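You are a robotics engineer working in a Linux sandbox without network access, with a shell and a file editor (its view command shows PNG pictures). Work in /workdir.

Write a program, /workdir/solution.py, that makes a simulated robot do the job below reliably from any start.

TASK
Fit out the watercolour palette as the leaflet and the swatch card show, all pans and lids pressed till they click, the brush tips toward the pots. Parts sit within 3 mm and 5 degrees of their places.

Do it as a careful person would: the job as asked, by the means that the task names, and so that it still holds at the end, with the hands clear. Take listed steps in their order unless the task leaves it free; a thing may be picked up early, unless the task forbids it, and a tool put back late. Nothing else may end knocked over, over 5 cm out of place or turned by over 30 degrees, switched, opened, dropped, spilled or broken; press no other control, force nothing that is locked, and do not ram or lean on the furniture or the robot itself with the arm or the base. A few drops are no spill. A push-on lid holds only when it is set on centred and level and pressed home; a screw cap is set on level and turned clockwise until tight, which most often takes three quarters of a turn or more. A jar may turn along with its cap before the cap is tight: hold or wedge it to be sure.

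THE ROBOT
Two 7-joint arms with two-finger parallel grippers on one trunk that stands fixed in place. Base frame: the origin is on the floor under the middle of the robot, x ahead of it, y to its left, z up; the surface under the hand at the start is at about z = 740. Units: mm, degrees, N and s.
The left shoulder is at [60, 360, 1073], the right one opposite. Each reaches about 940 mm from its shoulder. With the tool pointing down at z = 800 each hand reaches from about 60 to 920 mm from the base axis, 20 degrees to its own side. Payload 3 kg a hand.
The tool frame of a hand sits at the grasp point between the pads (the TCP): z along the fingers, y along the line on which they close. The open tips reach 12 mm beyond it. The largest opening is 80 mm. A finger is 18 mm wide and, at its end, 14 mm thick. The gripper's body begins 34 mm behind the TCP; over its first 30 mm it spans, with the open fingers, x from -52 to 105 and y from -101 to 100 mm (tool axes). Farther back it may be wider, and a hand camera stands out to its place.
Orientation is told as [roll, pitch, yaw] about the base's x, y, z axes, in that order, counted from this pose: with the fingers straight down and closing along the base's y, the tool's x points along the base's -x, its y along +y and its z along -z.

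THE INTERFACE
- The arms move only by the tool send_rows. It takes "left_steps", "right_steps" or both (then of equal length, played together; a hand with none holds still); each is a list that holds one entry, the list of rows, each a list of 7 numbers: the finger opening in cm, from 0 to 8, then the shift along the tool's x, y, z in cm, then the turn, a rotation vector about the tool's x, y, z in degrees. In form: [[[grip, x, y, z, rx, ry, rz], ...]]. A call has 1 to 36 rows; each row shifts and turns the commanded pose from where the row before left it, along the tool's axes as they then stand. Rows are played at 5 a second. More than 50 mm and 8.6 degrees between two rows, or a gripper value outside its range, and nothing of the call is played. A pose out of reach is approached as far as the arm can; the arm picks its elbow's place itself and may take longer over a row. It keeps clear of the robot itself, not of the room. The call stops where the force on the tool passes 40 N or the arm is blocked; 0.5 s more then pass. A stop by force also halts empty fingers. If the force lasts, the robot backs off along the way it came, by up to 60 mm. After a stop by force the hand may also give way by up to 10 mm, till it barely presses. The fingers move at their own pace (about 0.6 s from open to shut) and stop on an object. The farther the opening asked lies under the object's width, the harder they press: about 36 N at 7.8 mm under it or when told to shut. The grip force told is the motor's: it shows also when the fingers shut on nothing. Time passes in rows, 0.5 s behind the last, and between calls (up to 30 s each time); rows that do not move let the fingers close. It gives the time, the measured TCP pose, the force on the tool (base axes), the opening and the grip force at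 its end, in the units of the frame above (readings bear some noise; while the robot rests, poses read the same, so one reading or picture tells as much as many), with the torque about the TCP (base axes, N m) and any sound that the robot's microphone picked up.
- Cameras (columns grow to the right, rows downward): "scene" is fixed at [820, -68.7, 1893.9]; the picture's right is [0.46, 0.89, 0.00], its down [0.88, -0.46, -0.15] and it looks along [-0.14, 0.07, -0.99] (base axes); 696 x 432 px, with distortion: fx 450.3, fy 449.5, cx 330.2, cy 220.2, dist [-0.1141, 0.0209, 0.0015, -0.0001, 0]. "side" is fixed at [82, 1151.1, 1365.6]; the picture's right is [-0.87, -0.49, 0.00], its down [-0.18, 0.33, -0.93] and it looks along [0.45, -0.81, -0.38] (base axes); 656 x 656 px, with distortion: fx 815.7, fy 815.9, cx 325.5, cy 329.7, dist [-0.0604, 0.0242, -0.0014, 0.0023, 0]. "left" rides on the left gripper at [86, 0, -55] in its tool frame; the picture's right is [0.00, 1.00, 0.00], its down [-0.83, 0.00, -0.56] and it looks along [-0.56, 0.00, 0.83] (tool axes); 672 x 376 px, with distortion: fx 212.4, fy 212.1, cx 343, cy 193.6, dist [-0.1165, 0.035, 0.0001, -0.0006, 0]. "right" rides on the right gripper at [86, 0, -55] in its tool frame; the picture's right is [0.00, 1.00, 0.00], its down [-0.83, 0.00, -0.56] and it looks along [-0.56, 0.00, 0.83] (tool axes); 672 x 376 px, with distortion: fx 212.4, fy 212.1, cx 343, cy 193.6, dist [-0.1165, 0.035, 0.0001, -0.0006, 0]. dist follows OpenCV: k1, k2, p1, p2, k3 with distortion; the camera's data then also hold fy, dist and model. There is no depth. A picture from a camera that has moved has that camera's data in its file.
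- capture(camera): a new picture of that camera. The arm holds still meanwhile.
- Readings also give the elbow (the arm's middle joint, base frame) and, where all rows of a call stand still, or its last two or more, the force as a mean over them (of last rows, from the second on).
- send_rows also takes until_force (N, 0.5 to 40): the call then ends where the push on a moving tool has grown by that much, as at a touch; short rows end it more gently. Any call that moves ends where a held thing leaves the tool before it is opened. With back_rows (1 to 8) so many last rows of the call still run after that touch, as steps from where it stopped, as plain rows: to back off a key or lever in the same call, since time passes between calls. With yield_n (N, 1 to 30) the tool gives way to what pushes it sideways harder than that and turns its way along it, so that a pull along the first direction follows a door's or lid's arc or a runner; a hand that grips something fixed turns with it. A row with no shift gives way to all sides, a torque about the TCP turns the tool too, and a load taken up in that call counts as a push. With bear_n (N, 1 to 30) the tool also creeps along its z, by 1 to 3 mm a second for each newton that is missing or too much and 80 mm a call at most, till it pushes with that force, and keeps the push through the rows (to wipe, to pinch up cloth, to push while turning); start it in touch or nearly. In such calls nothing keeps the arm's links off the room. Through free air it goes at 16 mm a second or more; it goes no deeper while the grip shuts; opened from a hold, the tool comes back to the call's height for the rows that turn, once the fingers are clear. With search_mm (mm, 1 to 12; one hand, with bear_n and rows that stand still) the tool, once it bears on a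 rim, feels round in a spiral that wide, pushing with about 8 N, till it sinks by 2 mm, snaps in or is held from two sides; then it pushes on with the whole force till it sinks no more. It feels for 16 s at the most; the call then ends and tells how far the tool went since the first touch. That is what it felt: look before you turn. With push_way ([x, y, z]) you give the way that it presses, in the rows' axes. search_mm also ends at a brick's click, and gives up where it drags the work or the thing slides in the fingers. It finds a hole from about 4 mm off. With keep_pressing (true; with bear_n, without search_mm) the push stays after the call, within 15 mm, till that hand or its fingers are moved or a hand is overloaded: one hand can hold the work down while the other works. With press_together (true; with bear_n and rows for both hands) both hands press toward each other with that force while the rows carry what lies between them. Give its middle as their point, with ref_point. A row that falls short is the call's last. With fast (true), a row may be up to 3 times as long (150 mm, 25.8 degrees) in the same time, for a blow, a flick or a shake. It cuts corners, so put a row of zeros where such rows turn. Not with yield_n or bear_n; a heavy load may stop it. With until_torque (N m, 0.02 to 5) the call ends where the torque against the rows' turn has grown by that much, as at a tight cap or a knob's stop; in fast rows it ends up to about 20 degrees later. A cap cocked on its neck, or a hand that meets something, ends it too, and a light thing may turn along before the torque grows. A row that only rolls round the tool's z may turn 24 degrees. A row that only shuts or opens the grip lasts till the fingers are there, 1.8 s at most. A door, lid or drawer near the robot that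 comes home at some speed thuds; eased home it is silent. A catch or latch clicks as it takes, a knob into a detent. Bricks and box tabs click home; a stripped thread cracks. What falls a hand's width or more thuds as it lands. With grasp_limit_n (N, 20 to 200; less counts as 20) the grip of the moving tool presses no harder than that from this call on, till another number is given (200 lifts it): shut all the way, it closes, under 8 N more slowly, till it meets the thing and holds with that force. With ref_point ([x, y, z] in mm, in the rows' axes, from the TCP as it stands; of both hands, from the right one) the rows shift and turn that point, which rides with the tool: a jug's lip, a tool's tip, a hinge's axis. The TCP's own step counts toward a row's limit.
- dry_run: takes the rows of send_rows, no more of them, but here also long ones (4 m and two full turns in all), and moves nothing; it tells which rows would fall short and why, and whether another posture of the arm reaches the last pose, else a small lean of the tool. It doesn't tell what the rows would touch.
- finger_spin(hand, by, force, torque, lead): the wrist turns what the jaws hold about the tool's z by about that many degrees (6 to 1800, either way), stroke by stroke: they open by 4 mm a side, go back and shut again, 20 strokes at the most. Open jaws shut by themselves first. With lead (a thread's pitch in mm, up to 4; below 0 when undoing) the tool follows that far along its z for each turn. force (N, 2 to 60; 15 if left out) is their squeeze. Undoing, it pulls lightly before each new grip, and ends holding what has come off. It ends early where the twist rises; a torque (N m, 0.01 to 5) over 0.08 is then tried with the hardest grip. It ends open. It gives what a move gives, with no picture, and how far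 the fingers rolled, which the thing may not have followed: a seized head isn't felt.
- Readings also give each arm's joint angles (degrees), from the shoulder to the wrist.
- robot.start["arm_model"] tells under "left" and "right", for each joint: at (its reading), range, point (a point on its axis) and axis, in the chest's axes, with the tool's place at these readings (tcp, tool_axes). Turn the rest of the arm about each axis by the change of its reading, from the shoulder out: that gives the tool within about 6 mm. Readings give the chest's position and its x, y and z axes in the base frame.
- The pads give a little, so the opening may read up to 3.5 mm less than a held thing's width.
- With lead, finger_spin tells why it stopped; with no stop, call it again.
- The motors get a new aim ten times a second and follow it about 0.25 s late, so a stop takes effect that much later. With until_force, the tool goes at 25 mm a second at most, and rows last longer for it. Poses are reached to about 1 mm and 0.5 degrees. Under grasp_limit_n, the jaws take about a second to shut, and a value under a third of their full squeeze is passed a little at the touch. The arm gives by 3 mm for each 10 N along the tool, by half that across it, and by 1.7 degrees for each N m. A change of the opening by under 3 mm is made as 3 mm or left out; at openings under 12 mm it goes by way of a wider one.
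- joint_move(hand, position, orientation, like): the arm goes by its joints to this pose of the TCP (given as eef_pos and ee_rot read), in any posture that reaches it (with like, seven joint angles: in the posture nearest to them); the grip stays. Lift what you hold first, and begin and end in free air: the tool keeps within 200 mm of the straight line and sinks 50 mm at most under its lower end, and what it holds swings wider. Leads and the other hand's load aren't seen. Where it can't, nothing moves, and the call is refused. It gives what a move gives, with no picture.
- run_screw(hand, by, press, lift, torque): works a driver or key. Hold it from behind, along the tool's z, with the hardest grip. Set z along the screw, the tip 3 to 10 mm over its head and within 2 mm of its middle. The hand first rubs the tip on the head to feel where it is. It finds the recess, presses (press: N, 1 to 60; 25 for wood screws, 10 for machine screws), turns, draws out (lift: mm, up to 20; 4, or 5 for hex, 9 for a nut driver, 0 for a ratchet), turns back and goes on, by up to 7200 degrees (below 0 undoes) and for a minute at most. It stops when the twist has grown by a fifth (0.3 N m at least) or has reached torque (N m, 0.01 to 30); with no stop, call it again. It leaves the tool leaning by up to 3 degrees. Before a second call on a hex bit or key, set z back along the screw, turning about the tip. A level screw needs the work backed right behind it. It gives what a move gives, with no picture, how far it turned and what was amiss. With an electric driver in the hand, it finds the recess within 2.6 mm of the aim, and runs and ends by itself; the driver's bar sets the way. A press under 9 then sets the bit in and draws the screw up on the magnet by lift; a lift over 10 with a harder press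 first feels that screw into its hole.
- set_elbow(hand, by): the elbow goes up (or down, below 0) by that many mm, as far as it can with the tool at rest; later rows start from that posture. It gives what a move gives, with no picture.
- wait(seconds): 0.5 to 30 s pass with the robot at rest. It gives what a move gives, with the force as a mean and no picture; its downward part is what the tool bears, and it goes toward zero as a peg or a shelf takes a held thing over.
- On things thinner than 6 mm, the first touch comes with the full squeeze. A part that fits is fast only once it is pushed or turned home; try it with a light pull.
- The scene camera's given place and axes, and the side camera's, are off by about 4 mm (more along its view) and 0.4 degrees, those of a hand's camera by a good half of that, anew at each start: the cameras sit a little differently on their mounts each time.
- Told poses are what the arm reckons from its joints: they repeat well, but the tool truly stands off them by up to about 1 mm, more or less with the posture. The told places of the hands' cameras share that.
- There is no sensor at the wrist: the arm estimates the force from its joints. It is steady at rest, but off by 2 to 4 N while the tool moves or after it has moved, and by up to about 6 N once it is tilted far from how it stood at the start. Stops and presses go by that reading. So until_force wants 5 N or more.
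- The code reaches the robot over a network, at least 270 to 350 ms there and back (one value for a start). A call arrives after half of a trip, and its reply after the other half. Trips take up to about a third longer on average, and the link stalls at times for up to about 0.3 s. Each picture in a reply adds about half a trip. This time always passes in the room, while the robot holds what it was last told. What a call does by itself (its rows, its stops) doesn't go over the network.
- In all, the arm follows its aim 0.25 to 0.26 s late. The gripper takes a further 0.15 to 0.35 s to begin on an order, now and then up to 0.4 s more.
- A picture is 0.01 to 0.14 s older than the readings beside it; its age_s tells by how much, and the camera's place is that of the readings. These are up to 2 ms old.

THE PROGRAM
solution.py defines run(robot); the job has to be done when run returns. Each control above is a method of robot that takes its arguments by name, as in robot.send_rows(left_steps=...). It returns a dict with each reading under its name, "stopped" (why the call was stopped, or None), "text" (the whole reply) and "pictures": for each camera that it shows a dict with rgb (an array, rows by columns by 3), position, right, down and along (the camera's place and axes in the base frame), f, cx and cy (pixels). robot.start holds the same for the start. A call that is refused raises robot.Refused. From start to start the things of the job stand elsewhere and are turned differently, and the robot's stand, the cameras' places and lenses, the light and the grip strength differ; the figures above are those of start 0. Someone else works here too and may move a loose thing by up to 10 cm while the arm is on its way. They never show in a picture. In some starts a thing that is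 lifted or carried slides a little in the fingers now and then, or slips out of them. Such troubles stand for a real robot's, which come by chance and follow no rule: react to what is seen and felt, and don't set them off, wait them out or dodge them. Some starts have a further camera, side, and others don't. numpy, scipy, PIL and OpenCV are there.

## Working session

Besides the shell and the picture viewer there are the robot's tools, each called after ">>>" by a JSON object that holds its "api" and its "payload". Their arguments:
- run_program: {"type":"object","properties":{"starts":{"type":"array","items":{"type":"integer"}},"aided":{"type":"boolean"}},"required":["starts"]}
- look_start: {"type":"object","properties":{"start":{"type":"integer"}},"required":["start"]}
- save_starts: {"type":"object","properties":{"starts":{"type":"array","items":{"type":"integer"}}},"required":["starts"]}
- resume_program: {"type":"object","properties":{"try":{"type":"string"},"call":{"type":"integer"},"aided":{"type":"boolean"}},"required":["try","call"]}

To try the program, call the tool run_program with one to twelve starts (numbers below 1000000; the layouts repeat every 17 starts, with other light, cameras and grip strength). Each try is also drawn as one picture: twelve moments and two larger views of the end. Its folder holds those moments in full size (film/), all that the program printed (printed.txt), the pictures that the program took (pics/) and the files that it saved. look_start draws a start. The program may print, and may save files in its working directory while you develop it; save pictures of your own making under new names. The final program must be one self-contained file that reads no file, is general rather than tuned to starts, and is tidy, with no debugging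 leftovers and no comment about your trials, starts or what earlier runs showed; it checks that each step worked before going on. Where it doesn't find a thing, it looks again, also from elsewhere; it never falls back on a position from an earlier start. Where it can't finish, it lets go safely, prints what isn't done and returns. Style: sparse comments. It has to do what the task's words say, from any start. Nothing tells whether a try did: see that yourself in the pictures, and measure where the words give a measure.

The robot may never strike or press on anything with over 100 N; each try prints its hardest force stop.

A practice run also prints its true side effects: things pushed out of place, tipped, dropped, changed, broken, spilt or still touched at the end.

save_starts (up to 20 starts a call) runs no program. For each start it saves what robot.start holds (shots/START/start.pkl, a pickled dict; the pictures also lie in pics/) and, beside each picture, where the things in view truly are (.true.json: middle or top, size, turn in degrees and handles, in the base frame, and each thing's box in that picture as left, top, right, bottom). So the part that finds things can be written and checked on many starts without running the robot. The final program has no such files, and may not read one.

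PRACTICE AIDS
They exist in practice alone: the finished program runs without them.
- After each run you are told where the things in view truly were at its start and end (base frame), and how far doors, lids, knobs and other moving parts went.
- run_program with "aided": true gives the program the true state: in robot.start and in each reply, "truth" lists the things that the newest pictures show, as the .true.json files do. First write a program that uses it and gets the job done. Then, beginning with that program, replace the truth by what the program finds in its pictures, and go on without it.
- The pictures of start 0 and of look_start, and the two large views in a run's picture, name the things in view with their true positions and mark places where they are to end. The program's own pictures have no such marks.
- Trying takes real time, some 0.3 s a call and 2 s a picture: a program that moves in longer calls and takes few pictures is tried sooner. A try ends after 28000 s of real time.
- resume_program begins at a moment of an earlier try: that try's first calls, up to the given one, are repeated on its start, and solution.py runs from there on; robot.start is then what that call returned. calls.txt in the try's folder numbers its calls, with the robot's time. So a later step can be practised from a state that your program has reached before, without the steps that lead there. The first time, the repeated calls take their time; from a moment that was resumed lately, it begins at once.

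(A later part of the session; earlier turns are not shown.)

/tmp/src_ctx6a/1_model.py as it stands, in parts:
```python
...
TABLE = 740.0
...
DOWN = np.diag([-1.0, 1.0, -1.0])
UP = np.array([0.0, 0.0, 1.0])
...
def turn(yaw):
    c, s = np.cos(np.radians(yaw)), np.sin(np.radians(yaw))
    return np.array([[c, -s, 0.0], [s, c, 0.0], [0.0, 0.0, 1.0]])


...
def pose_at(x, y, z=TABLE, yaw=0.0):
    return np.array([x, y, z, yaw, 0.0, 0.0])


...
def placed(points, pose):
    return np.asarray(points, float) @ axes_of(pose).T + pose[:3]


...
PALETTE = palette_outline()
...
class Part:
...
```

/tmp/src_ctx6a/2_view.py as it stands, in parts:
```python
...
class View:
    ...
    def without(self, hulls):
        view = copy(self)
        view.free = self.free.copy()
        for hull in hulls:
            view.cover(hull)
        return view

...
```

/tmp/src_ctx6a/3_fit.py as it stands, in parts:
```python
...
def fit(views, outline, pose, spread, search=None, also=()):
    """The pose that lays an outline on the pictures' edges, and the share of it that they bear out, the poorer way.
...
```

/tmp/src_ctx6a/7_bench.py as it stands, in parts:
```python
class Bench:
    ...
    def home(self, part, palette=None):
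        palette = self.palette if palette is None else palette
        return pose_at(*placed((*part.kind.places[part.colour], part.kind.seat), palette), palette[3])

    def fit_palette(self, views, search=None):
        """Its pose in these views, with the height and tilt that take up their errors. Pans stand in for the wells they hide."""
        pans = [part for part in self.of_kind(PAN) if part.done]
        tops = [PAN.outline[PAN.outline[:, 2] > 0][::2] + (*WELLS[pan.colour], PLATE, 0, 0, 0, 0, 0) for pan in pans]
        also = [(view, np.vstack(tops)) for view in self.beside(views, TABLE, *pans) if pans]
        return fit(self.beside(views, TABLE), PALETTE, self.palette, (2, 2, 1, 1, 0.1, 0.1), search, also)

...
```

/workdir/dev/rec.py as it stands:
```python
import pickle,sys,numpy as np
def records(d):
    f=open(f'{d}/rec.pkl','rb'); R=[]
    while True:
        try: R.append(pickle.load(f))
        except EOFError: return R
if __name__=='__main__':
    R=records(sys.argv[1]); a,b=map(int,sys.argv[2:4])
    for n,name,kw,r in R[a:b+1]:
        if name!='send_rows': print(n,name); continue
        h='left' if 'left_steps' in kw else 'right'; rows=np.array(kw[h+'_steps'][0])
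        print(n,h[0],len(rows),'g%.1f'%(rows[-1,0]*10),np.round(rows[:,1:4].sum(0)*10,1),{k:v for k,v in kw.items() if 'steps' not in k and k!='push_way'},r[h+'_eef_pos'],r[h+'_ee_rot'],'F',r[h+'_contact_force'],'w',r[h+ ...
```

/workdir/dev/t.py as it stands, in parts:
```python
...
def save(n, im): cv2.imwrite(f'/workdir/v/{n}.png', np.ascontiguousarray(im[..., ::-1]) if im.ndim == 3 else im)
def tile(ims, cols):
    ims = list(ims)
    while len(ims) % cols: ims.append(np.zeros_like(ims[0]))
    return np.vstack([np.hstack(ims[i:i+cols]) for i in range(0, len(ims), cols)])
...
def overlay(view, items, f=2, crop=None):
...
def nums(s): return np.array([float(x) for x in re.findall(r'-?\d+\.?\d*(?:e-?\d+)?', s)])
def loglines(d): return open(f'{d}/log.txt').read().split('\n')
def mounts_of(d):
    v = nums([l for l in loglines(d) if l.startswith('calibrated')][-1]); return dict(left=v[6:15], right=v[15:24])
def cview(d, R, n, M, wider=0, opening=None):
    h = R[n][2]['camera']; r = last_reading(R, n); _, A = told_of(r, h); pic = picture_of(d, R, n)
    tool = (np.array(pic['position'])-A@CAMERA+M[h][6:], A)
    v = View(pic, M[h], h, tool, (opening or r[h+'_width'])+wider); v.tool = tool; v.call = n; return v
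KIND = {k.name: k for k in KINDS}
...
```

```bash
cd /workdir; cat src/8_job.py; cat dev/devhead.py dev/ed.py
```

```text
class Job(Bench):
    """Brings the parts to their places."""

    def __init__(self, robot):
        super().__init__(robot)
        self.held = self.grasp = self.offset = self.origin = None
        self.middles = {hand: [0.0] for hand in HANDS}

    def hover(self, part, grasp):
        """Makes sure from right above that a part is still there, and is the one that is meant."""
        colour = part.colour
        self.travel(grasp.hand, raised(grasp.stance(part.kind, part.pose), 85))
        if not self.confirm(part, [self.arms.view(grasp.hand)], 5):
            self.lose(part, 'is not where it was')
        self.assign(part.kind)
        if part.colour != colour:
            part.barred.clear()
            raise Trouble(f'the {colour} {part.kind.name} is of another colour')

    def pick(self, part, grasp):
        arms, hand, kind = self.arms, grasp.hand, part.kind
        part.barred.append(grasp)
        self.hover(part, grasp)
        stance = unwound(hand, grasp.stance(kind, part.pose))
        arms.grip(hand, grasp.width + grasp.gap)
        arms.move(hand, raised(stance, max(TABLE + POT.height + 20 - stance[2], 30)))
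        arms.move(hand, stance, 10, until_force=12)
        if np.abs((stance - arms.stance(hand))[:4] / (1.5, 1.5, 0.7, 2)).max() > 1:
            arms.move(hand, stance)
        part.barred.clear()
        self.held, self.grasp = part, grasp
        self.origin = None if part.astray else part.pose
        place, axes = arms.tool(hand)
        self.offset = (part.pose[:3] + UP * kind.height / 2 - place) @ axes * (1, 0, 1)
        self.phantoms.append(part.pose[:2])
        self.grasp_firmly()
        self.phantoms.pop()
        note('    gripped', arms.width(hand), arms.reading[f'{hand}_finger_force'], 'offset', self.offset)  #D
        if grasp.goal[2] > TABLE:
            self.look_past()

    def grasp_firmly(self):
        arms, hand, part = self.arms, self.grasp.hand, self.held
        arms.grip(hand, 0)
        if abs(arms.width(hand) - self.grasp.width + 1) > 2.5:
            part.pose, self.held = self.held_pose(), None
            if arms.width(hand) > 3:
                arms.grip(hand, min(arms.width(hand) + 8, 80))
            self.lose(part, 'is not in the hand')

    def held_pose(self):
        place, axes = self.arms.tool(self.grasp.hand)
        foot = place + axes @ self.offset - UP * self.held.kind.height / 2
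        return pose_at(*foot, self.arms.stance(self.grasp.hand)[3] - self.grasp.turn)

    def holding_at(self, pose, foot):
        """The stance in which the held part stands over a pose, with its foot at that height."""
        angles = pose[3] + self.grasp.turn, self.grasp.lean, 0.0
        middle = np.array([*pose[:2], foot + self.held.kind.height / 2])
        return np.array([*(middle - tool_axes(*angles) @ self.offset), *angles])

    def carry(self, pose, foot):
        self.held.pose = self.held_pose()
        self.travel(self.grasp.hand, self.holding_at(pose, foot), self.held)

    def look_past(self):
        """A view past the held part. It also tells where that lies in the hand, and how far it has slid down."""
        hand, part = self.grasp.hand, self.held
        view = self.arms.view(hand, wider=8)
        part.pose, axes = self.held_pose(), self.arms.tool(hand)[1]
        pose, share = fit([view], part.kind.outline, part.pose, (1.5, 1.5, 0, 0, 0, 0), (5, 5, 0))
        shift = (pose[:3] - part.pose[:3]) @ axes
        note('    in hand', view.call, shift, round(share, 2))  #D
        if share > 0.25 and abs(shift[1]) < 1.5:
            self.middles[hand].append(self.offset[1] + shift[1])
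            self.offset[1] = np.mean(self.middles[hand])
            ray = view.origin - part.pose[:3] - UP * part.kind.height
            if part.kind is BRUSH:
                self.offset[0] += shift[0] / 2
            elif shift[0] > -3:
                self.offset -= axes[2] * shift[0] * ray[2] / np.linalg.norm(ray[:2])
        part.pose = self.held_pose()
        return view.without([part.hull()])

    def refocus(self, views, too_high):
        """Close views tell better than the survey where the camera sits along its line of sight."""
        mount = self.arms.mounts[self.grasp.hand]
        mount[2] += np.clip(0.6 * too_high, -0.6, 0.6)
        for view in views:
            view.remount(mount)

    def aim(self, views):
        """Where the held part is to go, by these views. A lid goes by its pot, which has some play in the ring."""
        part = self.held
        goal = self.home(part, self.refit_palette(views, (4, 4, 1) if len(views) == 1 else None))
        goal[3] += part.kind.period * round(wrap(self.grasp.goal[3] - goal[3]) / part.kind.period)
        if part.kind is LID:
            clear = self.beside(views, TABLE, part, self.find(POT, part.colour))
            pot, share = fit(clear, POT.outline[POT.outline[:, 2] > 0], raised(goal, POT.seat - LID.seat), (0.7, 0.7, 0, 0, 0, 0))
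            note('    pot', (pot - goal)[:2] @ turn(self.arms.stance(self.grasp.hand)[3])[:2, :2], round(share, 2))  #D
            if share > 0.25:
                goal[:2] = pot[:2]
        self.refocus(views, goal[2] - TABLE - part.kind.seat)
        return goal

    def seat(self):
        """Lowers the held part into its place."""
        arms, hand, kind = self.arms, self.grasp.hand, self.held.kind
        self.carry(self.grasp.goal, TABLE + max(47, kind.rim + 25))
        views, floor = [self.look_past()], TABLE + kind.seat
        lowest_miss = floor + 0.65 * (kind.rim - kind.seat)
        for _ in range(3):
            arms.move(hand, self.holding_at(self.aim(views), TABLE + kind.rim + (12 if kind is LID else 5)), 15)
            views = [views[0], self.look_past()]
            goal = self.aim(views)
            arms.move(hand, self.holding_at(goal, TABLE + kind.rim + 1.5), 15)
            arms.clicked = False
            arms.bear(hand, 7)
            note('    first', self.held.name, 'off', (self.held_pose() - goal)[:3] @ turn(arms.stance(hand)[3]), round(self.held_pose()[2] - floor, 2))  #D
            if self.held_pose()[2] > lowest_miss and not arms.clicked:
                arms.bear(hand, 10, search_mm=3)
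                note('    searched', (self.held_pose() - goal)[:3] @ turn(arms.stance(hand)[3]), round(self.held_pose()[2] - floor, 2))  #D
            if self.held_pose()[2] < lowest_miss or arms.clicked:
                return
            arms.bear(hand, EASED)
            arms.rise(hand, self.holding_at(goal, TABLE + kind.rim + 12)[2])
        raise Trouble(f'the {self.held.name} does not go in')

    def put_in(self):
        arms, hand, part, kind = self.arms, self.grasp.hand, self.held, self.held.kind
        arms.clicked = False
        try:
            self.seat()
            if not arms.clicked:
                arms.bear(hand, kind.press)
            if kind.clicks and not arms.clicked:
                arms.bear(hand, kind.press, search_mm=3)
                note('    searched again', arms.clicked)  #D
            note('    pressed', part.name, arms.clicked, round(self.held_pose()[2] - TABLE - kind.seat, 2))  #D
            arms.bear(hand, EASED)
        except Trouble:
            if not arms.clicked:
                raise
        part.done = arms.clicked
        self.let_go(kind.release)
        if kind.clicks:
            part.done = arms.clicked or self.press(part)
        else:
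            arms.rise(hand, arms.stance(hand)[2] + 30)
            part.done = self.miss(part, [arms.view(hand)]) < NEAR

    def press(self, part):
        """Presses a part home with the shut fingertips, and tells whether it clicked."""
        arms, blocks = self.arms, self.blocks()
        stances = [np.array([*part.pose[:2], part.pose[2] + part.kind.height + 20, part.pose[3] + turned, 0, 0]) for turned in range(0, 360, 90)]
        hand, stance = min(product(HANDS, stances), key=lambda o: awkwardness(*o, 0, blocks) + np.linalg.norm(unwound(*o) - arms.stance(o[0])) / 200)
        self.travel(hand, raised(stance, 20))
        arms.grip(hand, 0)
        arms.move(hand, stance)
        arms.clicked = False
        for force in (20, 30):
            if not arms.clicked:
                arms.bear(hand, force)
        arms.bear(hand, EASED)
        arms.rise(hand, stance[2] + 25)
        return arms.clicked

    def let_go(self, wider):
        arms, hand, part = self.arms, self.grasp.hand, self.held
        part.pose, self.held = self.held_pose(), None
        arms.grip(hand, self.grasp.width + wider)
        arms.rise(hand, part.pose[2] + part.kind.height + 35, 15)

    def set_down(self, spots):
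        """Leaves the held part on the first of these spots that turns out to be free."""
        arms, hand, part = self.arms, self.grasp.hand, self.held
        for spot in spots:
            self.carry(spot, TABLE + 26)
            arms.move(hand, self.holding_at(spot, spot[2] + 8), 10, until_force=12)
            arms.bear(hand, 6)
            arms.bear(hand, EASED)
            if self.held_pose()[2] < spot[2] + 8:
                self.let_go(OPEN)
                part.pose[2] = spot[2]
                return
        raise Trouble(f'there is no room for the {part.name}')

    def free_hand(self):
        part = self.held
        self.grasp_firmly()
        origin, self.origin = self.origin, None
        spots = islice(free_spots(part.kind, self.grasp, self.held_pose(), self.blocks(part)), 0, 90, 30)
        self.set_down(chain([] if origin is None else [origin], spots))

    def roll_over(self, part, grasp):
        """Rolls a tumbled pan over by quarter turns, each with a new grip. How it lies then is left to be seen."""
        arms, hand, (first, last) = self.arms, grasp.hand, ROLLING
        self.hover(part, replace(grasp, lean=0))
        self.forget(part)
        arms.grip(hand, grasp.width + OPEN)
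        self.travel(hand, rolling_stance(part.pose, grasp.turn, first, 50))
        try:
            for height in (6, 10)[-part.kind.quarters:]:
                arms.move(hand, rolling_stance(part.pose, grasp.turn, first, height + 8), 10, until_force=12)
                arms.move(hand, rolling_stance(part.pose, grasp.turn, first, height), 10, until_force=12)
                arms.grip(hand, 0)
                if abs(arms.width(hand) - grasp.width) > 4:
                    raise Trouble(f'the {part.name} is not in the hand')
                for lean, middle in ((first, 22), (last, 24), (last, 19 - height)):
                    arms.move(hand, rolling_stance(part.pose, grasp.turn, lean, middle), 15)
                arms.grip(hand, grasp.width + OPEN)
        finally:
            arms.grip(hand, grasp.width + OPEN)

    def step(self, part):
        """One move of a part toward its place."""
        beneath = self.find(POT, part.colour) if part.kind is LID else None
        grasp = plan_move(part, self.home(part), self.palette[:3], self.blocks(part, beneath))
        note('STEP', part.name, self.arms.reading['clock'], grasp and (grasp.hand, grasp.turn, grasp.lean, grasp.roll, grasp.gap, grasp.higher, part.kind.quarters, grasp.goal is not None and grasp.goal[:4]))  #D
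        if grasp is None:
            part.barred.clear()
            raise Trouble(f'there is no way to take the {part.name}')
        if grasp.goal is None:
            self.roll_over(part, grasp)
        elif grasp.goal[2] > TABLE:
            self.pick(part, grasp)
            self.put_in()
        else:
            self.pick(part, grasp)
            self.set_down([grasp.goal])

    def is_done(self, kind, colour):
        return any(part.done and part.colour == colour for part in self.of_kind(kind))

    def bring(self, kind, colour):
        for _ in range(10):
            try:
                if self.held:
                    self.free_hand()
                self.search()
                self.settle_colours(kind)
                part = self.find(kind, colour)
                if part is None or part.done or kind is LID and not self.is_done(POT, colour):
                    return
                self.step(part)
            except Trouble as trouble:
                note('TROUBLE', self.arms.robot.n, trouble)  #D
                print(f'{colour} {kind.name}: {trouble}')

    def miss(self, part, views):
        """How far from its place these views, or else two closer ones, show the part; infinite if they do not show it."""
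        for again in (False, True):
            views = self.look_round(part.pose, 150) if again else views
            home = self.home(part, self.fit_palette(views)[0])
            pose, share = fit(self.beside(views, home[2], part), part.kind.outline, home, (2, 2, 0, 1, 0, 0), (4, 4, 0))
            note('    review', part.name, [v.call for v in views], (pose - home)[:3] @ turn(home[3]), round((pose - home)[3], 2), round(share, 2))  #D
            miss = np.linalg.norm((pose - home)[:2]) if share > 0.25 else np.inf
            if miss < NEAR:
                break
        return miss

    def review(self):
        """Checks that all that was put in is still in its place. A shut lid vouches for its pot."""
        if self.held:
            self.free_hand()
        self.search()
        views = self.look_round(self.palette, 190)
        self.refit_palette(views)
        for part in self.parts:
            if part.done and not (part.kind is POT and self.is_done(LID, part.colour)):
                miss = self.miss(part, views)
                if part.kind.clicks and NEAR <= miss < np.inf:
                    self.press(part)
                else:
                    part.done = miss < NEAR

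    def undone(self):
        return [(kind, colour) for kind in KINDS for colour in kind.places if not self.is_done(kind, colour)]

    def fit_out(self):
        self.survey()
        for _ in range(2):
            for kind, colour in self.undone():
                self.bring(kind, colour)
            try:
                self.review()
                if not self.undone():
                    return
            except Trouble as trouble:
                print(trouble)
            self.leads.append(self.palette[:2])

    def withdraw(self):
        """Sets down what is still held, at the worst right where it is, and takes both hands away."""
        for last in (False, False, True):
            try:
                if self.held and last:
                    self.arms.bear(self.grasp.hand, 6)
                    self.let_go(OPEN)
                elif self.held:
                    self.free_hand()
                for hand in HANDS:
                    self.park(hand)
                return
            except Trouble as trouble:
                print(trouble)


def run(robot):
    robot = recorded(robot)  #D
    job = Job(robot)
    try:
        job.fit_out()
    except Trouble as trouble:
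        print(trouble)
    job.withdraw()
    for kind, colour in job.undone():
        print(f'not done: the {colour} {kind.name}')
    note('END', [p.name for p in job.parts if not p.done], len(job.parts), job.arms.reading['clock'])  #D


import pickle, time
np.set_printoptions(suppress=True, linewidth=200, precision=2)
LOG = []


def note(*a):
    with open('log.txt', 'a') as f: print(*a, file=f)
    if str(a[0]).startswith(('END',)): print(*(str(x)[:110] for x in a))


def note_call(arms, hand, options):
    extra = [l[:250] for l in arms.reading['text'].split('\n') if not l.startswith(('left', 'right', 'clock', 'chest', 'stops so'))]
    if extra: note('      reply', arms.robot.n, extra)


class recorded:
    def __init__(s, robot):
        s.robot, s.start, s.Refused, s.n = robot, robot.start, robot.Refused, 0
        s.keep('start', {}, robot.start)

    def keep(s, name, kw, r):
        for p in r.get('pictures', {}).values(): p['call'] = s.n
        light = {**r, 'pictures': {c: {k: v for k, v in p.items() if k != 'rgb'} for c, p in r.get('pictures', {}).items()}}
        with open('rec.pkl', 'ab') as f: pickle.dump((s.n, name, kw, light), f)

    def __getattr__(s, name):
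        def call(**kw):
            r = getattr(s.robot, name)(**kw); s.n += 1; s.keep(name, kw, r)
            return r
        return call
def sub(f,a,b):
    f=[x for x in __import__('glob').glob(f'/workdir/src/{f}_*.py')][0]
    s=open(f).read(); assert s.count(a)==1,(f,a,s.count(a)); open(f,'w').write(s.replace(a,b))
def between(f,a,b,new):
    f=[x for x in __import__('glob').glob(f'/workdir/src/{f}_*.py')][0]
    s=open(f).read(); assert s.count(a)==1,(f,a,s.count(a)); i=s.index(a); j=s.index(b,i+1) if b else len(s); open(f,'w').write(s[:i]+new+s[j:])
```

```bash
cd /workdir; grep -n "palette \[" runs/018_start26/log.txt | head -40; grep -n "^calibrated\|^palette" runs/018_start26/log.txt | head; cat > /tmp/t5.py <<'E'
exec(open('/workdir/dev/t.py').read())
d='runs/018_start26'; R=records(d); M=mounts_of(d)
P=pose_at(537.35,20.28,TABLE,277.23)
ims=[]
for n in (68,70):
    v=cview(d,R,n,M,8)
    for s in (None,(4,4,1)):
        p,sh=fit([v],PALETTE,P,(2,2,1,1,.1,.1),s); print(n,s,(p-P),(p-P)[:3]@turn(P[3]),sh)
    ims.append(overlay(v,[(PALETTE,P)],2)); ims.append(overlay(v,[(PALETTE,p)],2))
save('a',cv2.resize(tile(ims,2),None,fx=.7,fy=.7,interpolation=cv2.INTER_AREA))
E
python /tmp/t5.py
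```

```text
22:palette [536.43  19.52 740.   277.28   0.     0.  ] 0.45913668242495853
99:    palette [68] [540.81  16.25 741.29 277.59  -0.07   0.21] 0.34
103:    palette [68, 70] [540.65  16.66 740.82 277.45  -0.11   0.21] 0.32
139:    palette [95, 97] [537.48  19.66 740.68 277.05   0.14   0.22] 0.55
192:    palette [138] [540.41  16.08 740.54 277.33  -0.03   0.22] 0.34
196:    palette [138, 140] [540.55  16.28 740.11 277.4   -0.07   0.31] 0.33
227:    palette [160, 162] [537.55  19.71 741.04 277.08   0.1    0.15] 0.52
278:    palette [200] [540.37  16.22 740.46 277.12   0.01   0.17] 0.35
282:    palette [200, 202] [540.59  16.45 740.26 277.18   0.01   0.24] 0.33
332:    palette [244] [541.48  15.6  740.66 277.21   0.03   0.08] 0.41
336:    palette [244, 246] [541.34  15.84 739.99 277.17  -0.01   0.17] 0.31
371:    palette [270, 273] [538.63  20.57 740.63 276.75   0.09   0.21] 0.54
849:    palette [568] [538.35  20.99 740.03 276.94   0.04  -0.11] 0.58
853:    palette [568, 570] [538.42  21.05 740.01 276.97   0.04  -0.18] 0.55
879:    palette [588] [541.61  17.3  740.06 276.84   0.03   0.24] 0.29
883:    palette [588, 590] [541.73  17.59 739.89 276.79   0.18   0.21] 0.28
935:    palette [632] [542.24  15.86 740.44 276.95   0.     0.13] 0.26
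939:    palette [632, 634] [542.2   16.09 740.41 276.66   0.2    0.  ] 0.21
954:    palette [645, 648] [538.44  20.54 738.53 276.9    0.13   0.1 ] 0.58
969:    palette [658] [538.69  17.7  738.37 276.22  -0.01   0.06] 0.28
979:    palette [663, 665] [538.2   20.6  739.07 276.97   0.07   0.1 ] 0.55
1031:    palette [704] [538.8   16.85 738.73 276.67   0.04  -0.03] 0.28
1035:    palette [704, 706] [538.7   17.41 739.13 276.54   0.08   0.07] 0.25
1050:    palette [717, 720] [538.25  20.7  739.78 276.87   0.14   0.13] 0.59
1065:    palette [730] [538.45  16.59 739.15 276.6    0.03   0.01] 0.25
1069:    palette [730, 732] [538.39  16.98 739.69 276.52   0.08  -0.04] 0.22
1083:    palette [743, 745] [538.21  20.69 739.98 276.93   0.1    0.11] 0.58
1098:    palette [755] [538.43  17.2  739.7  276.61   0.03   0.02] 0.28
1102:    palette [755, 757] [538.52  17.18 739.83 276.6    0.09  -0.  ] 0.23
1117:    palette [768, 771] [538.19  20.67 740.38 276.9    0.15   0.15] 0.59
1132:    palette [781] [538.56  17.04 739.7  276.59   0.04   0.08] 0.27
1136:    palette [781, 783] [538.67  17.03 740.01 276.57   0.07   0.05] 0.21
1150:    palette [794, 796] [538.24  20.64 740.44 276.89   0.16   0.17] 0.62
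1166:    palette [807] [538.43  19.59 739.55 276.83   0.09  -0.  ] 0.49
1170:    palette [807, 809] [538.37  19.89 739.85 276.81   0.09  -0.07] 0.47
1209:    palette [841] [538.42  20.5  739.97 276.81   0.13  -0.14] 0.58
1213:    palette [841, 843] [538.36  20.5  740.16 276.76   0.22  -0.13] 0.54
1237:    palette [861] [538.43  20.39 739.98 276.66   0.21  -0.19] 0.58
1241:    palette [861, 863] [538.39  20.35 739.92 276.67   0.21  -0.28] 0.58
1271:    palette [884, 886] [538.6   20.41 740.61 276.79   0.09   0.15] 0.58
22:palette [536.43  19.52 740.   277.28   0.     0.  ] 0.45913668242495853
23:calibrated [536.88  18.54 740.   277.3    0.     0.  ] [-0.77  0.7  -0.69  0.1   0.13 -0.05  0.13 -0.18  0.03] [ 0.79 -0.74  1.81 -0.28 -0.49 -0.17 -0.13  0.18 -0.05]
40:calibrated [537.35  20.28 740.   277.23   0.     0.  ] [ 0.92  0.81 -0.83  0.11  0.16 -0.06  0.47 -0.16  0.06] [ 2.36  0.24  1.63 -0.23 -0.52 -0.17 -0.47  0.16  0.  ]
138:palette again [537.46  19.61 740.   277.     0.     0.  ] 0.5199349140864267
226:palette again [537.5   19.61 740.   276.98   0.     0.  ] 0.5025963228577187
370:palette again [538.63  20.45 740.   276.75   0.     0.  ] 0.5257258819579201
953:palette again [538.42  20.43 740.   276.84   0.     0.  ] 0.5243773699939228
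978:palette again [538.2   20.61 740.   276.88   0.     0.  ] 0.53686729497533
1049:palette again [538.18  20.8  740.   276.83   0.     0.  ] 0.5757962546680541
1082:palette again [538.19  20.74 740.   276.88   0.     0.  ] 0.5638348173622357
68 None [-0.95  0.2  -0.51 -0.25  0.15 -0.11] [-0.32 -0.92 -0.51] 0.42252030003617963
68 (4, 4, 1) [ 0.37  0.13  0.12 -0.16  0.07  0.02] [-0.09  0.39  0.12] 0.33520459791989204
70 None [ 0.   -0.19 -0.26  0.04  0.01  0.11] [ 0.19 -0.02 -0.26] 0.26506730772969156
70 (4, 4, 1) [ 3.04 -0.53  0.97  0.38 -0.02  0.15] [0.9  2.95 0.97] 0.25565098022805055
```

View /workdir/v/a.png

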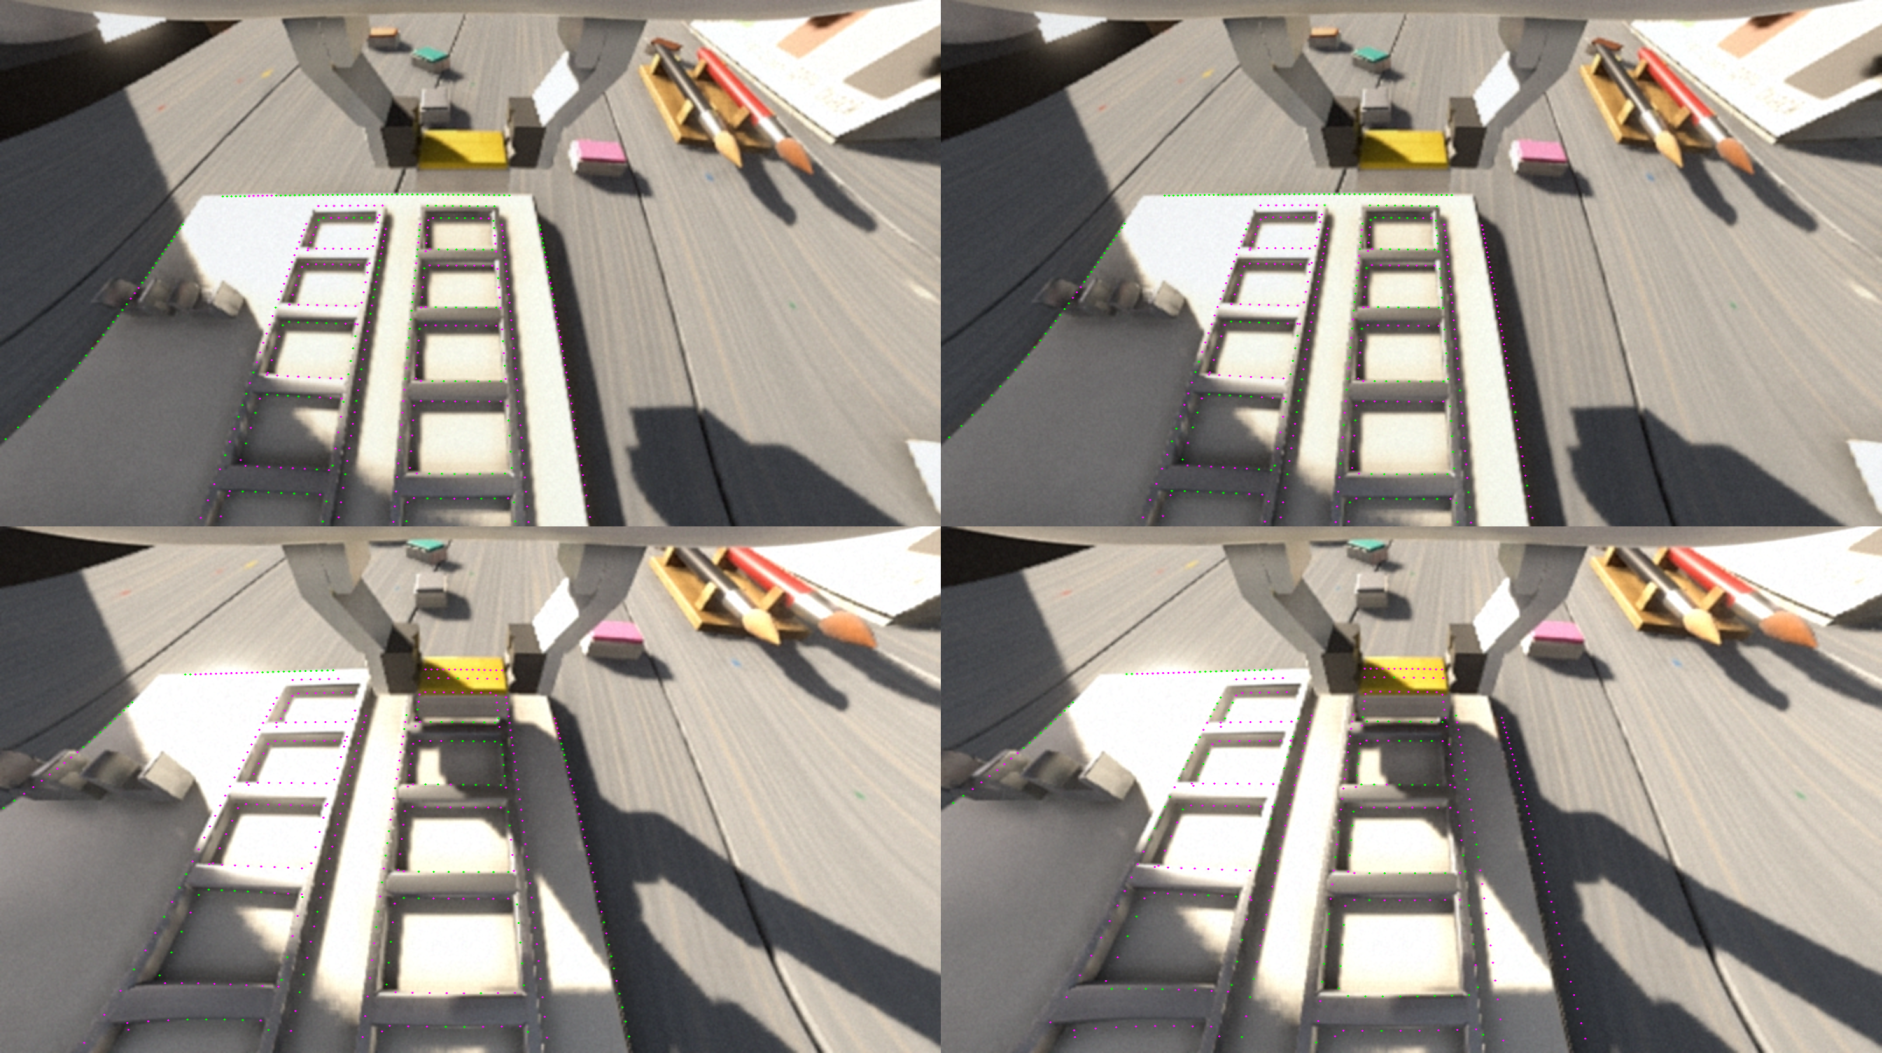

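```bash
cd /workdir; sed -n 85,140p runs/018_start26/log.txt | cut -c1-230; cat > /tmp/t6.py <<'E'
exec(open('/workdir/dev/t.py').read())
for d in sorted(glob.glob('runs/01[3-8]_start*')):
    last=None; J=[]
    try: L=loglines(d)
    except: continue
    for l in L:
        if l.startswith('calibrated') or l.startswith('palette again'): last=nums(l)[:4]
        if l.startswith('    palette ['):
            v=nums(l.split(']',1)[1]); n=len(nums(l.split(']')[0]))
            if last is not None and n==1: J.append((np.linalg.norm(v[:2]-last[:2]),v[-1],abs(v[3]-last[3])))
            if v[-1]>.25: last=v[:4]
    J=np.array(J)
    if len(J): print(d,len(J),'jump',np.sort(J[:,0])[-4:],'yaw',np.sort(J[:,2])[-2:],'share',np.sort(J[:,1])[:4],np.median(J[:,1]))
E
python /tmp/t6.py
```

```text
      move left [650.12 217.62 920.    70.1    9.8   -0.2 ] miss [ 0.6   0.   -0.72] [0.02 0.   0.1 ]
      move left [600. 540. 920.  -0.   0.   0.] miss [ 0.72 -0.48  0.68] [-0.1 -0.1 -0. ]
      move right [ 560.04 -193.06  843.2   125.92    0.      0.  ] miss [-0.72  0.33 -0.94] [-0.    0.2   0.02]
      slack right 60 [-0.18 -0.72 -0.15] aim off [-1.26  0.39 -0.63]
    confirm yellow pan [60] [ 559.27 -194.33  740.    125.88    0.      0.  ] moved [-0.77 -1.27  0.   -0.03] 0.69
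      move right [ 559.27 -194.33  798.    125.88    0.      0.  ] miss [-0.82  0.17  0.25] [-0.1  -0.3   0.08]
      move right [ 559.27 -194.33  758.2   125.88    0.      0.  ] miss [ 0.18  0.47 -0.05] [-0.1  -0.3   0.08]
    gripped 28.9 29.3 offset [ 0.34  0.   12.15]
      slack right 65 [-0.02 -0.5  -0.5 ] aim off [ 0.18  0.43 -0.38]
    in hand 65 [-0.5  0.9  0. ] 0.83
      move right [ 559.51 -193.74  783.81  125.8     0.3     0.1 ] miss [ 0.3  -0.4  -0.21] [-0.  0. -0.]
      move right [575.23 142.36 804.81  97.23   0.     0.  ] miss [-0.12  0.    0.1 ] [ 0.1   0.2  -0.27]
      slack right 68 [ 0.35 -1.01 -0.25] aim off [ 0.28 -0.51  0.32]
    in hand 68 [-0.26  0.7  -0.  ] 0.8
    palette [68] [540.81  16.25 741.29 277.59  -0.07   0.21] 0.34
      move right [578.2  138.61 777.22  97.59   0.     0.  ] miss [-0.73 -0.26 -0.76] [ 0.2  -0.1   0.09]
      slack right 70 [ 0.3  -0.61 -0.1 ] aim off [-0.53  0.22 -0.36]
    in hand 70 [ 0.39  0.64 -0.  ] 0.81
    palette [68, 70] [540.65  16.66 740.82 277.45  -0.11   0.21] 0.32
      move right [578.51 138.95 773.99  97.45   0.     0.  ] miss [ 0.53 -0.11  0.91] [ 0.2  -0.1  -0.05]
      bear 7 {} [579.73 139.24 772.7   97.5    0.2    0.2 ] [-0.7, -0.9, 7.3] False
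    first yellow pan off [ 0.17 -1.22  2.36] 2.81
      reply 73 ['the right tool went since the first touch: [3.4, 0.2, -1.7]']
      bear 10 {'search_mm': 3} [583.03 139.34 771.    96.3    0.2    0.3 ] [-4.2, -0.9, 6.7] False
    searched [-0.05 -4.48  0.66] 1.12
      bear 22 {} [583.63 139.94 771.    96.3    0.2    0.1 ] [-1.8, -0.2, 21.9] False
      reply 75 ['the right tool went since the first touch: [2.4, -4.8, -1.1]']
      bear 22 {'search_mm': 3} [586.03 135.14 769.9   94.6   -0.2    0.5 ] [1.7, 1.7, 5.6] False
    searched again False
    pressed yellow pan False 0.02
      bear 4.0 {} [585.33 134.34 769.9   95.1   -0.2    0.6 ] [1.9, 0.0, 3.0] False
      move right [585.33 134.34 799.02  95.1   -0.2    0.6 ] miss [ 0.2  -0.2  -0.72] [-0. -0.  0.]
      move right [585.4  134.28 804.02  95.1   -0.2    0.6 ] miss [ 0.13 -0.03 -0.42] [-0. -0.  0.]
      move right [584.4  133.88 804.02  95.1    0.     0.  ] miss [ 0.33 -0.24  0.08] [ 0.2  0.2 -0.5]
      move right [584.4  133.88 784.02  95.1    0.     0.  ] miss [-0.37  0.16 -0.42] [-0.2 -0.1 -0. ]
      bear 20 {} [585.33 135.14 778.9   95.1    0.4   -0.1 ] [-1.3, -1.0, 20.2] False
      bear 30 {} [585.43 135.24 778.8   95.1   -0.     0.5 ] [-2.4, -0.2, 31.4] False
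      bear 4.0 {} [582.23 131.54 778.9   95.    -0.1    0.3 ] [-2.0, -0.9, 5.1] False
      move right [582.23 131.54 809.02  95.    -0.1    0.3 ] miss [ 0.4  -0.4  -3.02] [-0.1 -0.   0. ]
  colours [('brown', 0.3, 3.9), ('orange', 0.9, 2.6), ('yellow', 1.0, 2.6), ('grey', 0.0, 3.0), ('pink', 1.5, 3.0)]
      move right [582.37 131.41 920.    95.    -0.1    0.33] miss [-0.33 -0.17 -2.1 ] [-0.07  0.   -0.1 ]
      move right [ 600. -540.  920.    0.    0.    0.] miss [-1.67  0.64 -0.1 ] [ 0.  -0.1  0. ]
      move left [484.39 354.11 820.   -60.   -20.     0.  ] miss [-0.47  0.71  0.78] [-0.1  0.2  0. ]
      slack left 90 [-0.47  0.69  0.25] aim off [-0.13  0.18  1.05]
      move left [484.39 430.34 820.    60.   -20.     0.  ] miss [ 0.82 -0.61 -0.49] [-0.03  0.2   0.09]
      slack left 92 [-0.66  0.61 -0.35] aim off [ 0.35 -0.49 -0.93]
    confirm orange pan [90, 92] [463.04 388.02 740.    90.34   0.     0.  ] moved [ 0.66 -4.2   0.   -1.51] 0.01
TROUBLE 92 the orange pan is not where it was
      move left [485.01 429.65 928.92  59.9  -20.2    0.  ] miss [-0.7   0.1   0.28] [ 0.03 -0.1  -0.09]
      move left [556.14 -10.17 928.92 -60.   -20.     0.  ] miss [-0.02 -0.08 -0.92] [0.07 0.1  0.09]
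      slack left 95 [-0.96  0.62 -0.04] aim off [-0.31 -0.04 -0.3 ]
      move left [556.14  43.49 928.92  60.   -20.     0.  ] miss [-0.82 -0.03 -0.61] [ 0.13 -0.2  -0.09]
      slack left 97 [-0.58  0.65  0.18] aim off [-0.17  0.02 -0.18]
palette again [537.46  19.61 740.   277.     0.     0.  ] 0.5199349140864267
    palette [95, 97] [537.48  19.66 740.68 277.05   0.14   0.22] 0.55
      move left [480.24 361.29 889.31 -60.   -20.     0.  ] miss [ 0.65 -0.1   0.42] [0.17 0.   0.09]
runs/013_start5 18 jump [1.48 1.52 1.94 1.96] yaw [0.21 0.3 ] share [0.29 0.36 0.4  0.48] 0.615
runs/013_start6 19 jump [2.   3.6  3.64 4.08] yaw [0.29 0.38] share [0.33 0.35 0.37 0.39] 0.5
runs/014_start18 26 jump [0.84 1.   1.14 1.18] yaw [0.19 0.33] share [0.48 0.53 0.54 0.56] 0.655
runs/014_start19 33 jump [0.75 0.79 0.92 1.1 ] yaw [0.15 0.17] share [0.39 0.42 0.45 0.45] 0.57
runs/014_start20 26 jump [1.1  1.11 1.26 2.94] yaw [0.18 0.27] share [0.14 0.26 0.27 0.36] 0.51
runs/015_start0 3 jump [0.11 0.38 0.77] yaw [0.04 0.05] share [0.61 0.61 0.62] 0.61
runs/015_start19 3 jump [0.21 0.28 0.3 ] yaw [0.07 0.07] share [0.56 0.56 0.57] 0.56
runs/016_start22 10 jump [0.98 1.25 3.14 4.45] yaw [0.29 0.43] share [0.27 0.38 0.45 0.46] 0.55
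runs/017_start23 18 jump [1.54 2.12 2.53 4.3 ] yaw [0.15 0.28] share [0.32 0.36 0.41 0.46] 0.595
runs/017_start24 18 jump [1.07 1.61 3.03 3.44] yaw [0.37 0.5 ] share [0.44 0.49 0.53 0.54] 0.62
runs/018_start25 18 jump [1.11 1.19 1.24 1.31] yaw [0.3  0.43] share [0.43 0.51 0.53 0.53] 0.615
runs/018_start26 29 jump [4.49 4.63 4.92 5.31] yaw [0.36 0.68] share [0.25 0.26 0.27 0.28] 0.58
runs/018_start27 18 jump [0.81 0.95 1.21 1.3 ] yaw [0.18 0.36] share [0.51 0.53 0.53 0.54] 0.67
runs/018_start28 18 jump [0.72 0.79 1.02 1.25] yaw [0.13 0.19] share [0.58 0.59 0.59 0.6 ] 0.65
runs/018_start29 18 jump [2.08 2.34 2.35 2.77] yaw [0.47 0.54] share [0.33 0.35 0.36 0.4 ] 0.595
runs/018_start30 17 jump [0.77 0.92 1.   1.39] yaw [0.23 0.24] share [0.44 0.48 0.53 0.54] 0.61
```

```bash
cd /workdir; cat > dev/mkpal.py <<'E'
exec(open('/workdir/dev/t.py').read())
out=[]
for d in sorted(glob.glob('runs/01[3-9]_start*')+glob.glob('runs/02*_start*')):
    if d.startswith('runs/015') or not glob.glob(d+'/log.txt'): continue
    R=records(d); M=mounts_of(d); L=loglines(d); done=[]; name=None; ev=[]
    for l in L:
        w=l.split()
        if l.startswith('STEP'): name=(w[1],w[2]); g=nums(l.split("',")[1]) if "'," in l else None
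        if l.startswith('    pressed') and (w[3]=='True' or w[2] in('pot','brush')) and (w[1],w[2]) not in done: done.append((w[1],w[2]))
        if l.startswith('    gripped'): off=nums(l.split('offset')[1])
        if l.startswith('    palette ['):
            calls=nums(l.split(']')[0]).astype(int); v=nums(l.split(']',1)[1]); h=R[calls[0]][2]['camera']
            carry=len(calls)==1 or (ev and ev[-1]['carry'] and ev[-1]['calls'][0]==calls[0])
            ev.append(dict(d=d,calls=list(calls),pose=v[:6],share=v[6],done=list(done),name=name,g=g,off=off if carry else None,carry=carry,mount=M[h].copy(),hand=h))
            if carry and v[6]>=.25: M[h][2]+=np.clip(.6*(v[2]-TABLE),-.6,.6)
    good=[(i,e['pose']) for i,e in enumerate(ev) if e['share']>.47]
    for i,e in enumerate(ev):
        if not e['carry'] or not good: continue
        near=sorted(good,key=lambda g:abs(g[0]-i))[:7]; ref=np.median([p for _,p in near],0); e['ref']=pose_at(*ref[:2],TABLE,ref[3])
        e['views']=[]
        for n in e['calls']:
            v=cview(d,R,n,{e['hand']:e['mount']},8); k=KIND[e['name'][1]]; p,A=v.tool
            yaw=Rotation.from_matrix(A@DOWN).as_euler('ZYX',degrees=True)[0]-e['g'][0]
            hull=placed(k.body,pose_at(*(p+A@e['off']-UP*k.height/2),yaw))
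            v=v.without([hull]); v.image=v.log=None; e['views'].append(v)
        out.append(e)
print(len(out)); 
pickle.dump([{**e,'views':[v.__dict__ for v in e['views']]} for e in out],open('/tmp/pal.pkl','wb'))
E
python dev/mkpal.py; ls -la /tmp/pal.pkl; free -g | head -2
```

```text
               total        used        free      shared  buff/cache   available
Mem:               3           0           3           0           0           3Traceback (most recent call last):
  File "/workdir/dev/mkpal.py", line 22, in <module>
    v=cview(d,R,n,{e['hand']:e['mount']},8); k=KIND[e['name'][1]]; p,A=v.tool
                                               ~~~~^^^^^^^^^^^^^^
KeyError: 'yellow'
ls: cannot access '/tmp/pal.pkl': No such file or directory
```

```bash
cd /workdir; grep -h "^STEP" runs/01[34]_start*/log.txt | sed -n '1p;30p;70p'; grep -h "^STEP" runs/018_start25/log.txt | head -2; for d in runs/01[3-8]_start*; do echo $d $(grep -m1 "^STEP" $d/log.txt | cut -c1-90); done
```

```text
STEP yellow pan 129.6 ('right', 180, 0, 0, array([685.16, -39.09, 752.  , 165.8 ]))
STEP red pan 310.8 ('right', 0, 0, 0, array([684.13, -51.49, 752.  , 364.06]))
STEP red brush 932.7 ('right', 180, 0, 0, array([592.82,  36.82, 758.  , 270.11]))
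STEP yellow pan 181.0 ('right', 0, 0, 0, 10.0, 0, 0, array([588.36, 114.89, 752.  , 420.79]))
STEP yellow pan 246.8 ('right', 0, 0, 0, 10.0, 0, 0, array([588.27, 114.6 , 752.  , 420.74]))
runs/013_start5 STEP yellow pan 129.6 ('right', 180, 0, 0, array([685.16, -39.09, 752. , 165.8 ]))
runs/013_start6 STEP yellow pan 132.8 ('right', 180, 0, 0, array([739. , -48.08, 752. , 184.5 ]))
runs/014_start18 STEP yellow pan 231.5 ('right', 270, 0, 0, array([490. , -60. , 740. , 133.46]))
runs/014_start19 STEP yellow pan 143.1 ('left', 180, 0, 0, array([742.53, 116.27, 752. , 90.01]))
runs/014_start20 STEP yellow pan 208.2 ('right', 0, 0, 0, array([698.7 , 12.57, 752. , 449.53]))
runs/015_start0 STEP yellow pan 132.5 ('right', 0, 0, 0, array([642.42, 116.45, 752. , 450.06]))
runs/015_start19 STEP yellow pan 167.4 ('left', 180, 0, 0, array([742.6 , 116.3 , 752. , 89.99]))
runs/016_start21 STEP flip yellow 93.4 None [ 621.17 -292.93 740. 72.9 0. 0. ]
runs/016_start22 STEP flip yellow 98.6 ('right', 180) [ 645.16 -243.71 740. 156.25 0. 0. ]
runs/017_start23 STEP yellow pan 94.6 ('right', 180, 0, 0, 10.0, 0, 0, array([738.38, -47.92, 752. , 184.5
runs/017_start24 STEP yellow pan 97.5 ('right', 0, 0, 0, 10.0, 0, 0, array([713.21, -40.91, 752. , 370.4 ]
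runs/018_start25 STEP yellow pan 181.0 ('right', 0, 0, 0, 10.0, 0, 0, array([588.36, 114.89, 752. , 420.79
runs/018_start26 STEP yellow pan 137.6 ('right', 0, 0, 0, 10.0, 0, 0, array([574.83, 141.97, 752. , 457.23
runs/018_start27 STEP yellow pan 98.8 ('right', 180, 0, 0, 10.0, 0, 0, array([ 674.59, -172.81, 752. , 1
runs/018_start28 STEP yellow pan 155.0 ('left', 180, 0, 0, 10.0, 0, 0, array([742.26, 115.69, 752. , 89.9
runs/018_start29 STEP yellow pan 144.5 ('right', 0, 0, 0, 10.0, 0, 0, array([556.42, -33.32, 752. , 354.29
runs/018_start30 STEP yellow pan 98.5 None
```

```bash
cd /workdir; sed -i "s/if l.startswith('STEP'): name/if l.startswith('STEP') and w[2] in KIND: name/" dev/mkpal.py; python dev/mkpal.py; ls -la /tmp/pal.pkl
```

```text
Traceback (most recent call last):
  File "/workdir/dev/mkpal.py", line 22, in <module>
    v=cview(d,R,n,{e['hand']:e['mount']},8); k=KIND[e['name'][1]]; p,A=v.tool
                                                    ~~~~~~~~~^^^
TypeError: 'NoneType' object is not subscriptable
ls: cannot access '/tmp/pal.pkl': No such file or directory
```

```bash
cd /workdir; sed -i "s/if not e\['carry'\] or not good: continue/if not e['carry'] or not good or not e['name']: continue/" dev/mkpal.py; python dev/mkpal.py; ls -la /tmp/pal.pkl
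```

```text
Traceback (most recent call last):
  File "/workdir/dev/mkpal.py", line 24, in <module>
    hull=placed(k.body,pose_at(*(p+A@e['off']-UP*k.height/2),yaw))
                                   ~^~~~~~~~~
ValueError: matmul: Input operand 1 does not have enough dimensions (has 0, gufunc core with signature (n?,k),(k,m?)->(n?,m?) requires 1)
ls: cannot access '/tmp/pal.pkl': No such file or directory
```

```bash
cd /workdir; sed -i "s/carry=len(calls)==1 or (ev/carry=len(calls)==1 or bool(ev/" dev/mkpal.py; python dev/mkpal.py; ls -la /tmp/pal.pkl
cat > dev/pal.py <<'E'
exec(open('/workdir/dev/t.py').read())
import collections
def note(*a): pass
EV=pickle.load(open('/tmp/pal.pkl','rb'))
def mk(dct):
    v=object.__new__(View); v.__dict__.update(dct); v.image=cv2.GaussianBlur(v.rgb.astype(np.float32),(0,0),.5); return v
def bench(e,prior):
    b=object.__new__(Bench); b.palette=prior; b.parts=[]
    for c,k in e['done']:
        if (c,k)==e['name']: continue
        p=Part(KIND[k],None,c); p.done=True; p.pose=b.home(p); b.parts.append(p)
    return b
def evaluate(f,single=True,noise=1.0,show=2.0,every=1):
    rng=np.random.default_rng(0); res=[]
    for i,e in enumerate(EV):
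        prior=e['ref']+np.r_[rng.normal(size=2)*noise,0,rng.normal()*.2*noise,0,0]
        if (len(e['calls'])==1)!=single or (i//2)%every: continue
        b=bench(e,prior); vs=[mk(v) for v in e['views']]
        pose,share=f(b,vs)
        h=lambda P: placed((*KIND[e['name'][1]].places[e['name'][0]],12),P)
        err=np.linalg.norm((h(pose)-h(e['ref']))[:2]); res.append((e['d'][5:],e['calls'],e['name'],err,share,i))
    E=np.array([r[3] for r in res]); S=np.array([r[4] for r in res])
    print('n',len(E),'median',np.median(E).round(2),'p90',np.percentile(E,90).round(2),'>1.5:',(E>1.5).sum(),'>2:',(E>2).sum(),'>3:',(E>3).sum(),'share',np.percentile(S,[0,2,10,50]).round(2))
    print('   ',collections.Counter(r[0] for r in res if r[3]>show).most_common())
    return res
E
cat > /tmp/t7.py <<'E'
exec(open('/workdir/dev/pal.py').read())
t=time.time()
r=evaluate(lambda b,vs:b.fit_palette(vs,(4,4,1))); print(time.time()-t)
for x in r:
    if x[3]>2: print(x[0],x[1],x[2],round(x[3],1),round(x[4],2),x[5])
r=evaluate(lambda b,vs:b.fit_palette(vs))
r=evaluate(lambda b,vs:b.fit_palette(vs),single=False,noise=.3)
E
python /tmp/t7.py
```

```text
547
-rw-r--r-- 1 agent agent 817559524 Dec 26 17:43 /tmp/pal.pkl
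n 286 median 0.56 p90 2.52 >1.5: 38 >2: 33 >3: 22 share [0.24 0.27 0.43 0.62]
    [('013_start6', 16), ('018_start26', 8), ('018_start29', 3), ('016_start22', 2), ('017_start23', 2), ('013_start5', 1), ('017_start24', 1)]
6.964109420776367
013_start5 [np.int64(453)] ('green', 'lid') 2.2 0.6 30
013_start6 [np.int64(68)] ('yellow', 'pan') 3.5 0.37 36
013_start6 [np.int64(107)] ('yellow', 'pan') 2.6 0.44 38
013_start6 [np.int64(141)] ('orange', 'pan') 2.8 0.45 40
013_start6 [np.int64(159)] ('red', 'pan') 3.3 0.27 42
013_start6 [np.int64(179)] ('pink', 'pan') 3.1 0.4 44
013_start6 [np.int64(234)] ('blue', 'pan') 2.4 0.62 48
013_start6 [np.int64(275)] ('green', 'pan') 4.6 0.37 52
013_start6 [np.int64(294)] ('beige', 'pan') 4.6 0.44 54
013_start6 [np.int64(347)] ('grey', 'pan') 2.0 0.63 58
013_start6 [np.int64(382)] ('black', 'pan') 3.9 0.44 60
013_start6 [np.int64(415)] ('blue', 'pot') 2.7 0.43 62
013_start6 [np.int64(435)] ('green', 'pot') 4.0 0.38 64
013_start6 [np.int64(454)] ('blue', 'lid') 3.2 0.59 66
013_start6 [np.int64(473)] ('green', 'lid') 2.8 0.38 68
013_start6 [np.int64(493)] ('red', 'brush') 3.3 0.59 70
013_start6 [np.int64(514)] ('black', 'brush') 4.1 0.42 72
016_start22 [np.int64(307)] ('red', 'pan') 2.8 0.31 220
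016_start22 [np.int64(530)] ('purple', 'pan') 3.1 0.37 226
017_start23 [np.int64(192)] ('red', 'pan') 3.3 0.35 242
017_start23 [np.int64(239)] ('purple', 'pan') 3.6 0.47 248
017_start24 [np.int64(315)] ('purple', 'pan') 3.8 0.44 284
018_start26 [np.int64(68)] ('yellow', 'pan') 3.8 0.33 348
018_start26 [np.int64(244)] ('yellow', 'pan') 5.2 0.38 354
018_start26 [np.int64(588)] ('red', 'pan') 5.4 0.27 358
018_start26 [np.int64(632)] ('red', 'pan') 5.8 0.25 360
018_start26 [np.int64(658)] ('red', 'pan') 5.0 0.27 362
018_start26 [np.int64(704)] ('red', 'pan') 5.0 0.27 363
018_start26 [np.int64(730)] ('red', 'pan') 3.7 0.24 365
018_start26 [np.int64(781)] ('red', 'pan') 3.7 0.26 369
018_start29 [np.int64(71)] ('yellow', 'pan') 2.3 0.66 477
018_start29 [np.int64(91)] ('orange', 'pan') 2.9 0.35 479
018_start29 [np.int64(111)] ('red', 'pan') 2.8 0.35 481
n 286 median 0.62 p90 1.66 >1.5: 37 >2: 16 >3: 4 share [0.17 0.26 0.38 0.59]
    [('013_start6', 7), ('014_start19', 2), ('018_start26', 2), ('018_start29', 2), ('013_start5', 1), ('014_start18', 1), ('018_start27', 1)]
n 261 median 0.52 p90 1.14 >1.5: 10 >2: 4 >3: 1 share [0.14 0.23 0.4  0.58]
    [('013_start6', 3), ('018_start29', 1)]
```

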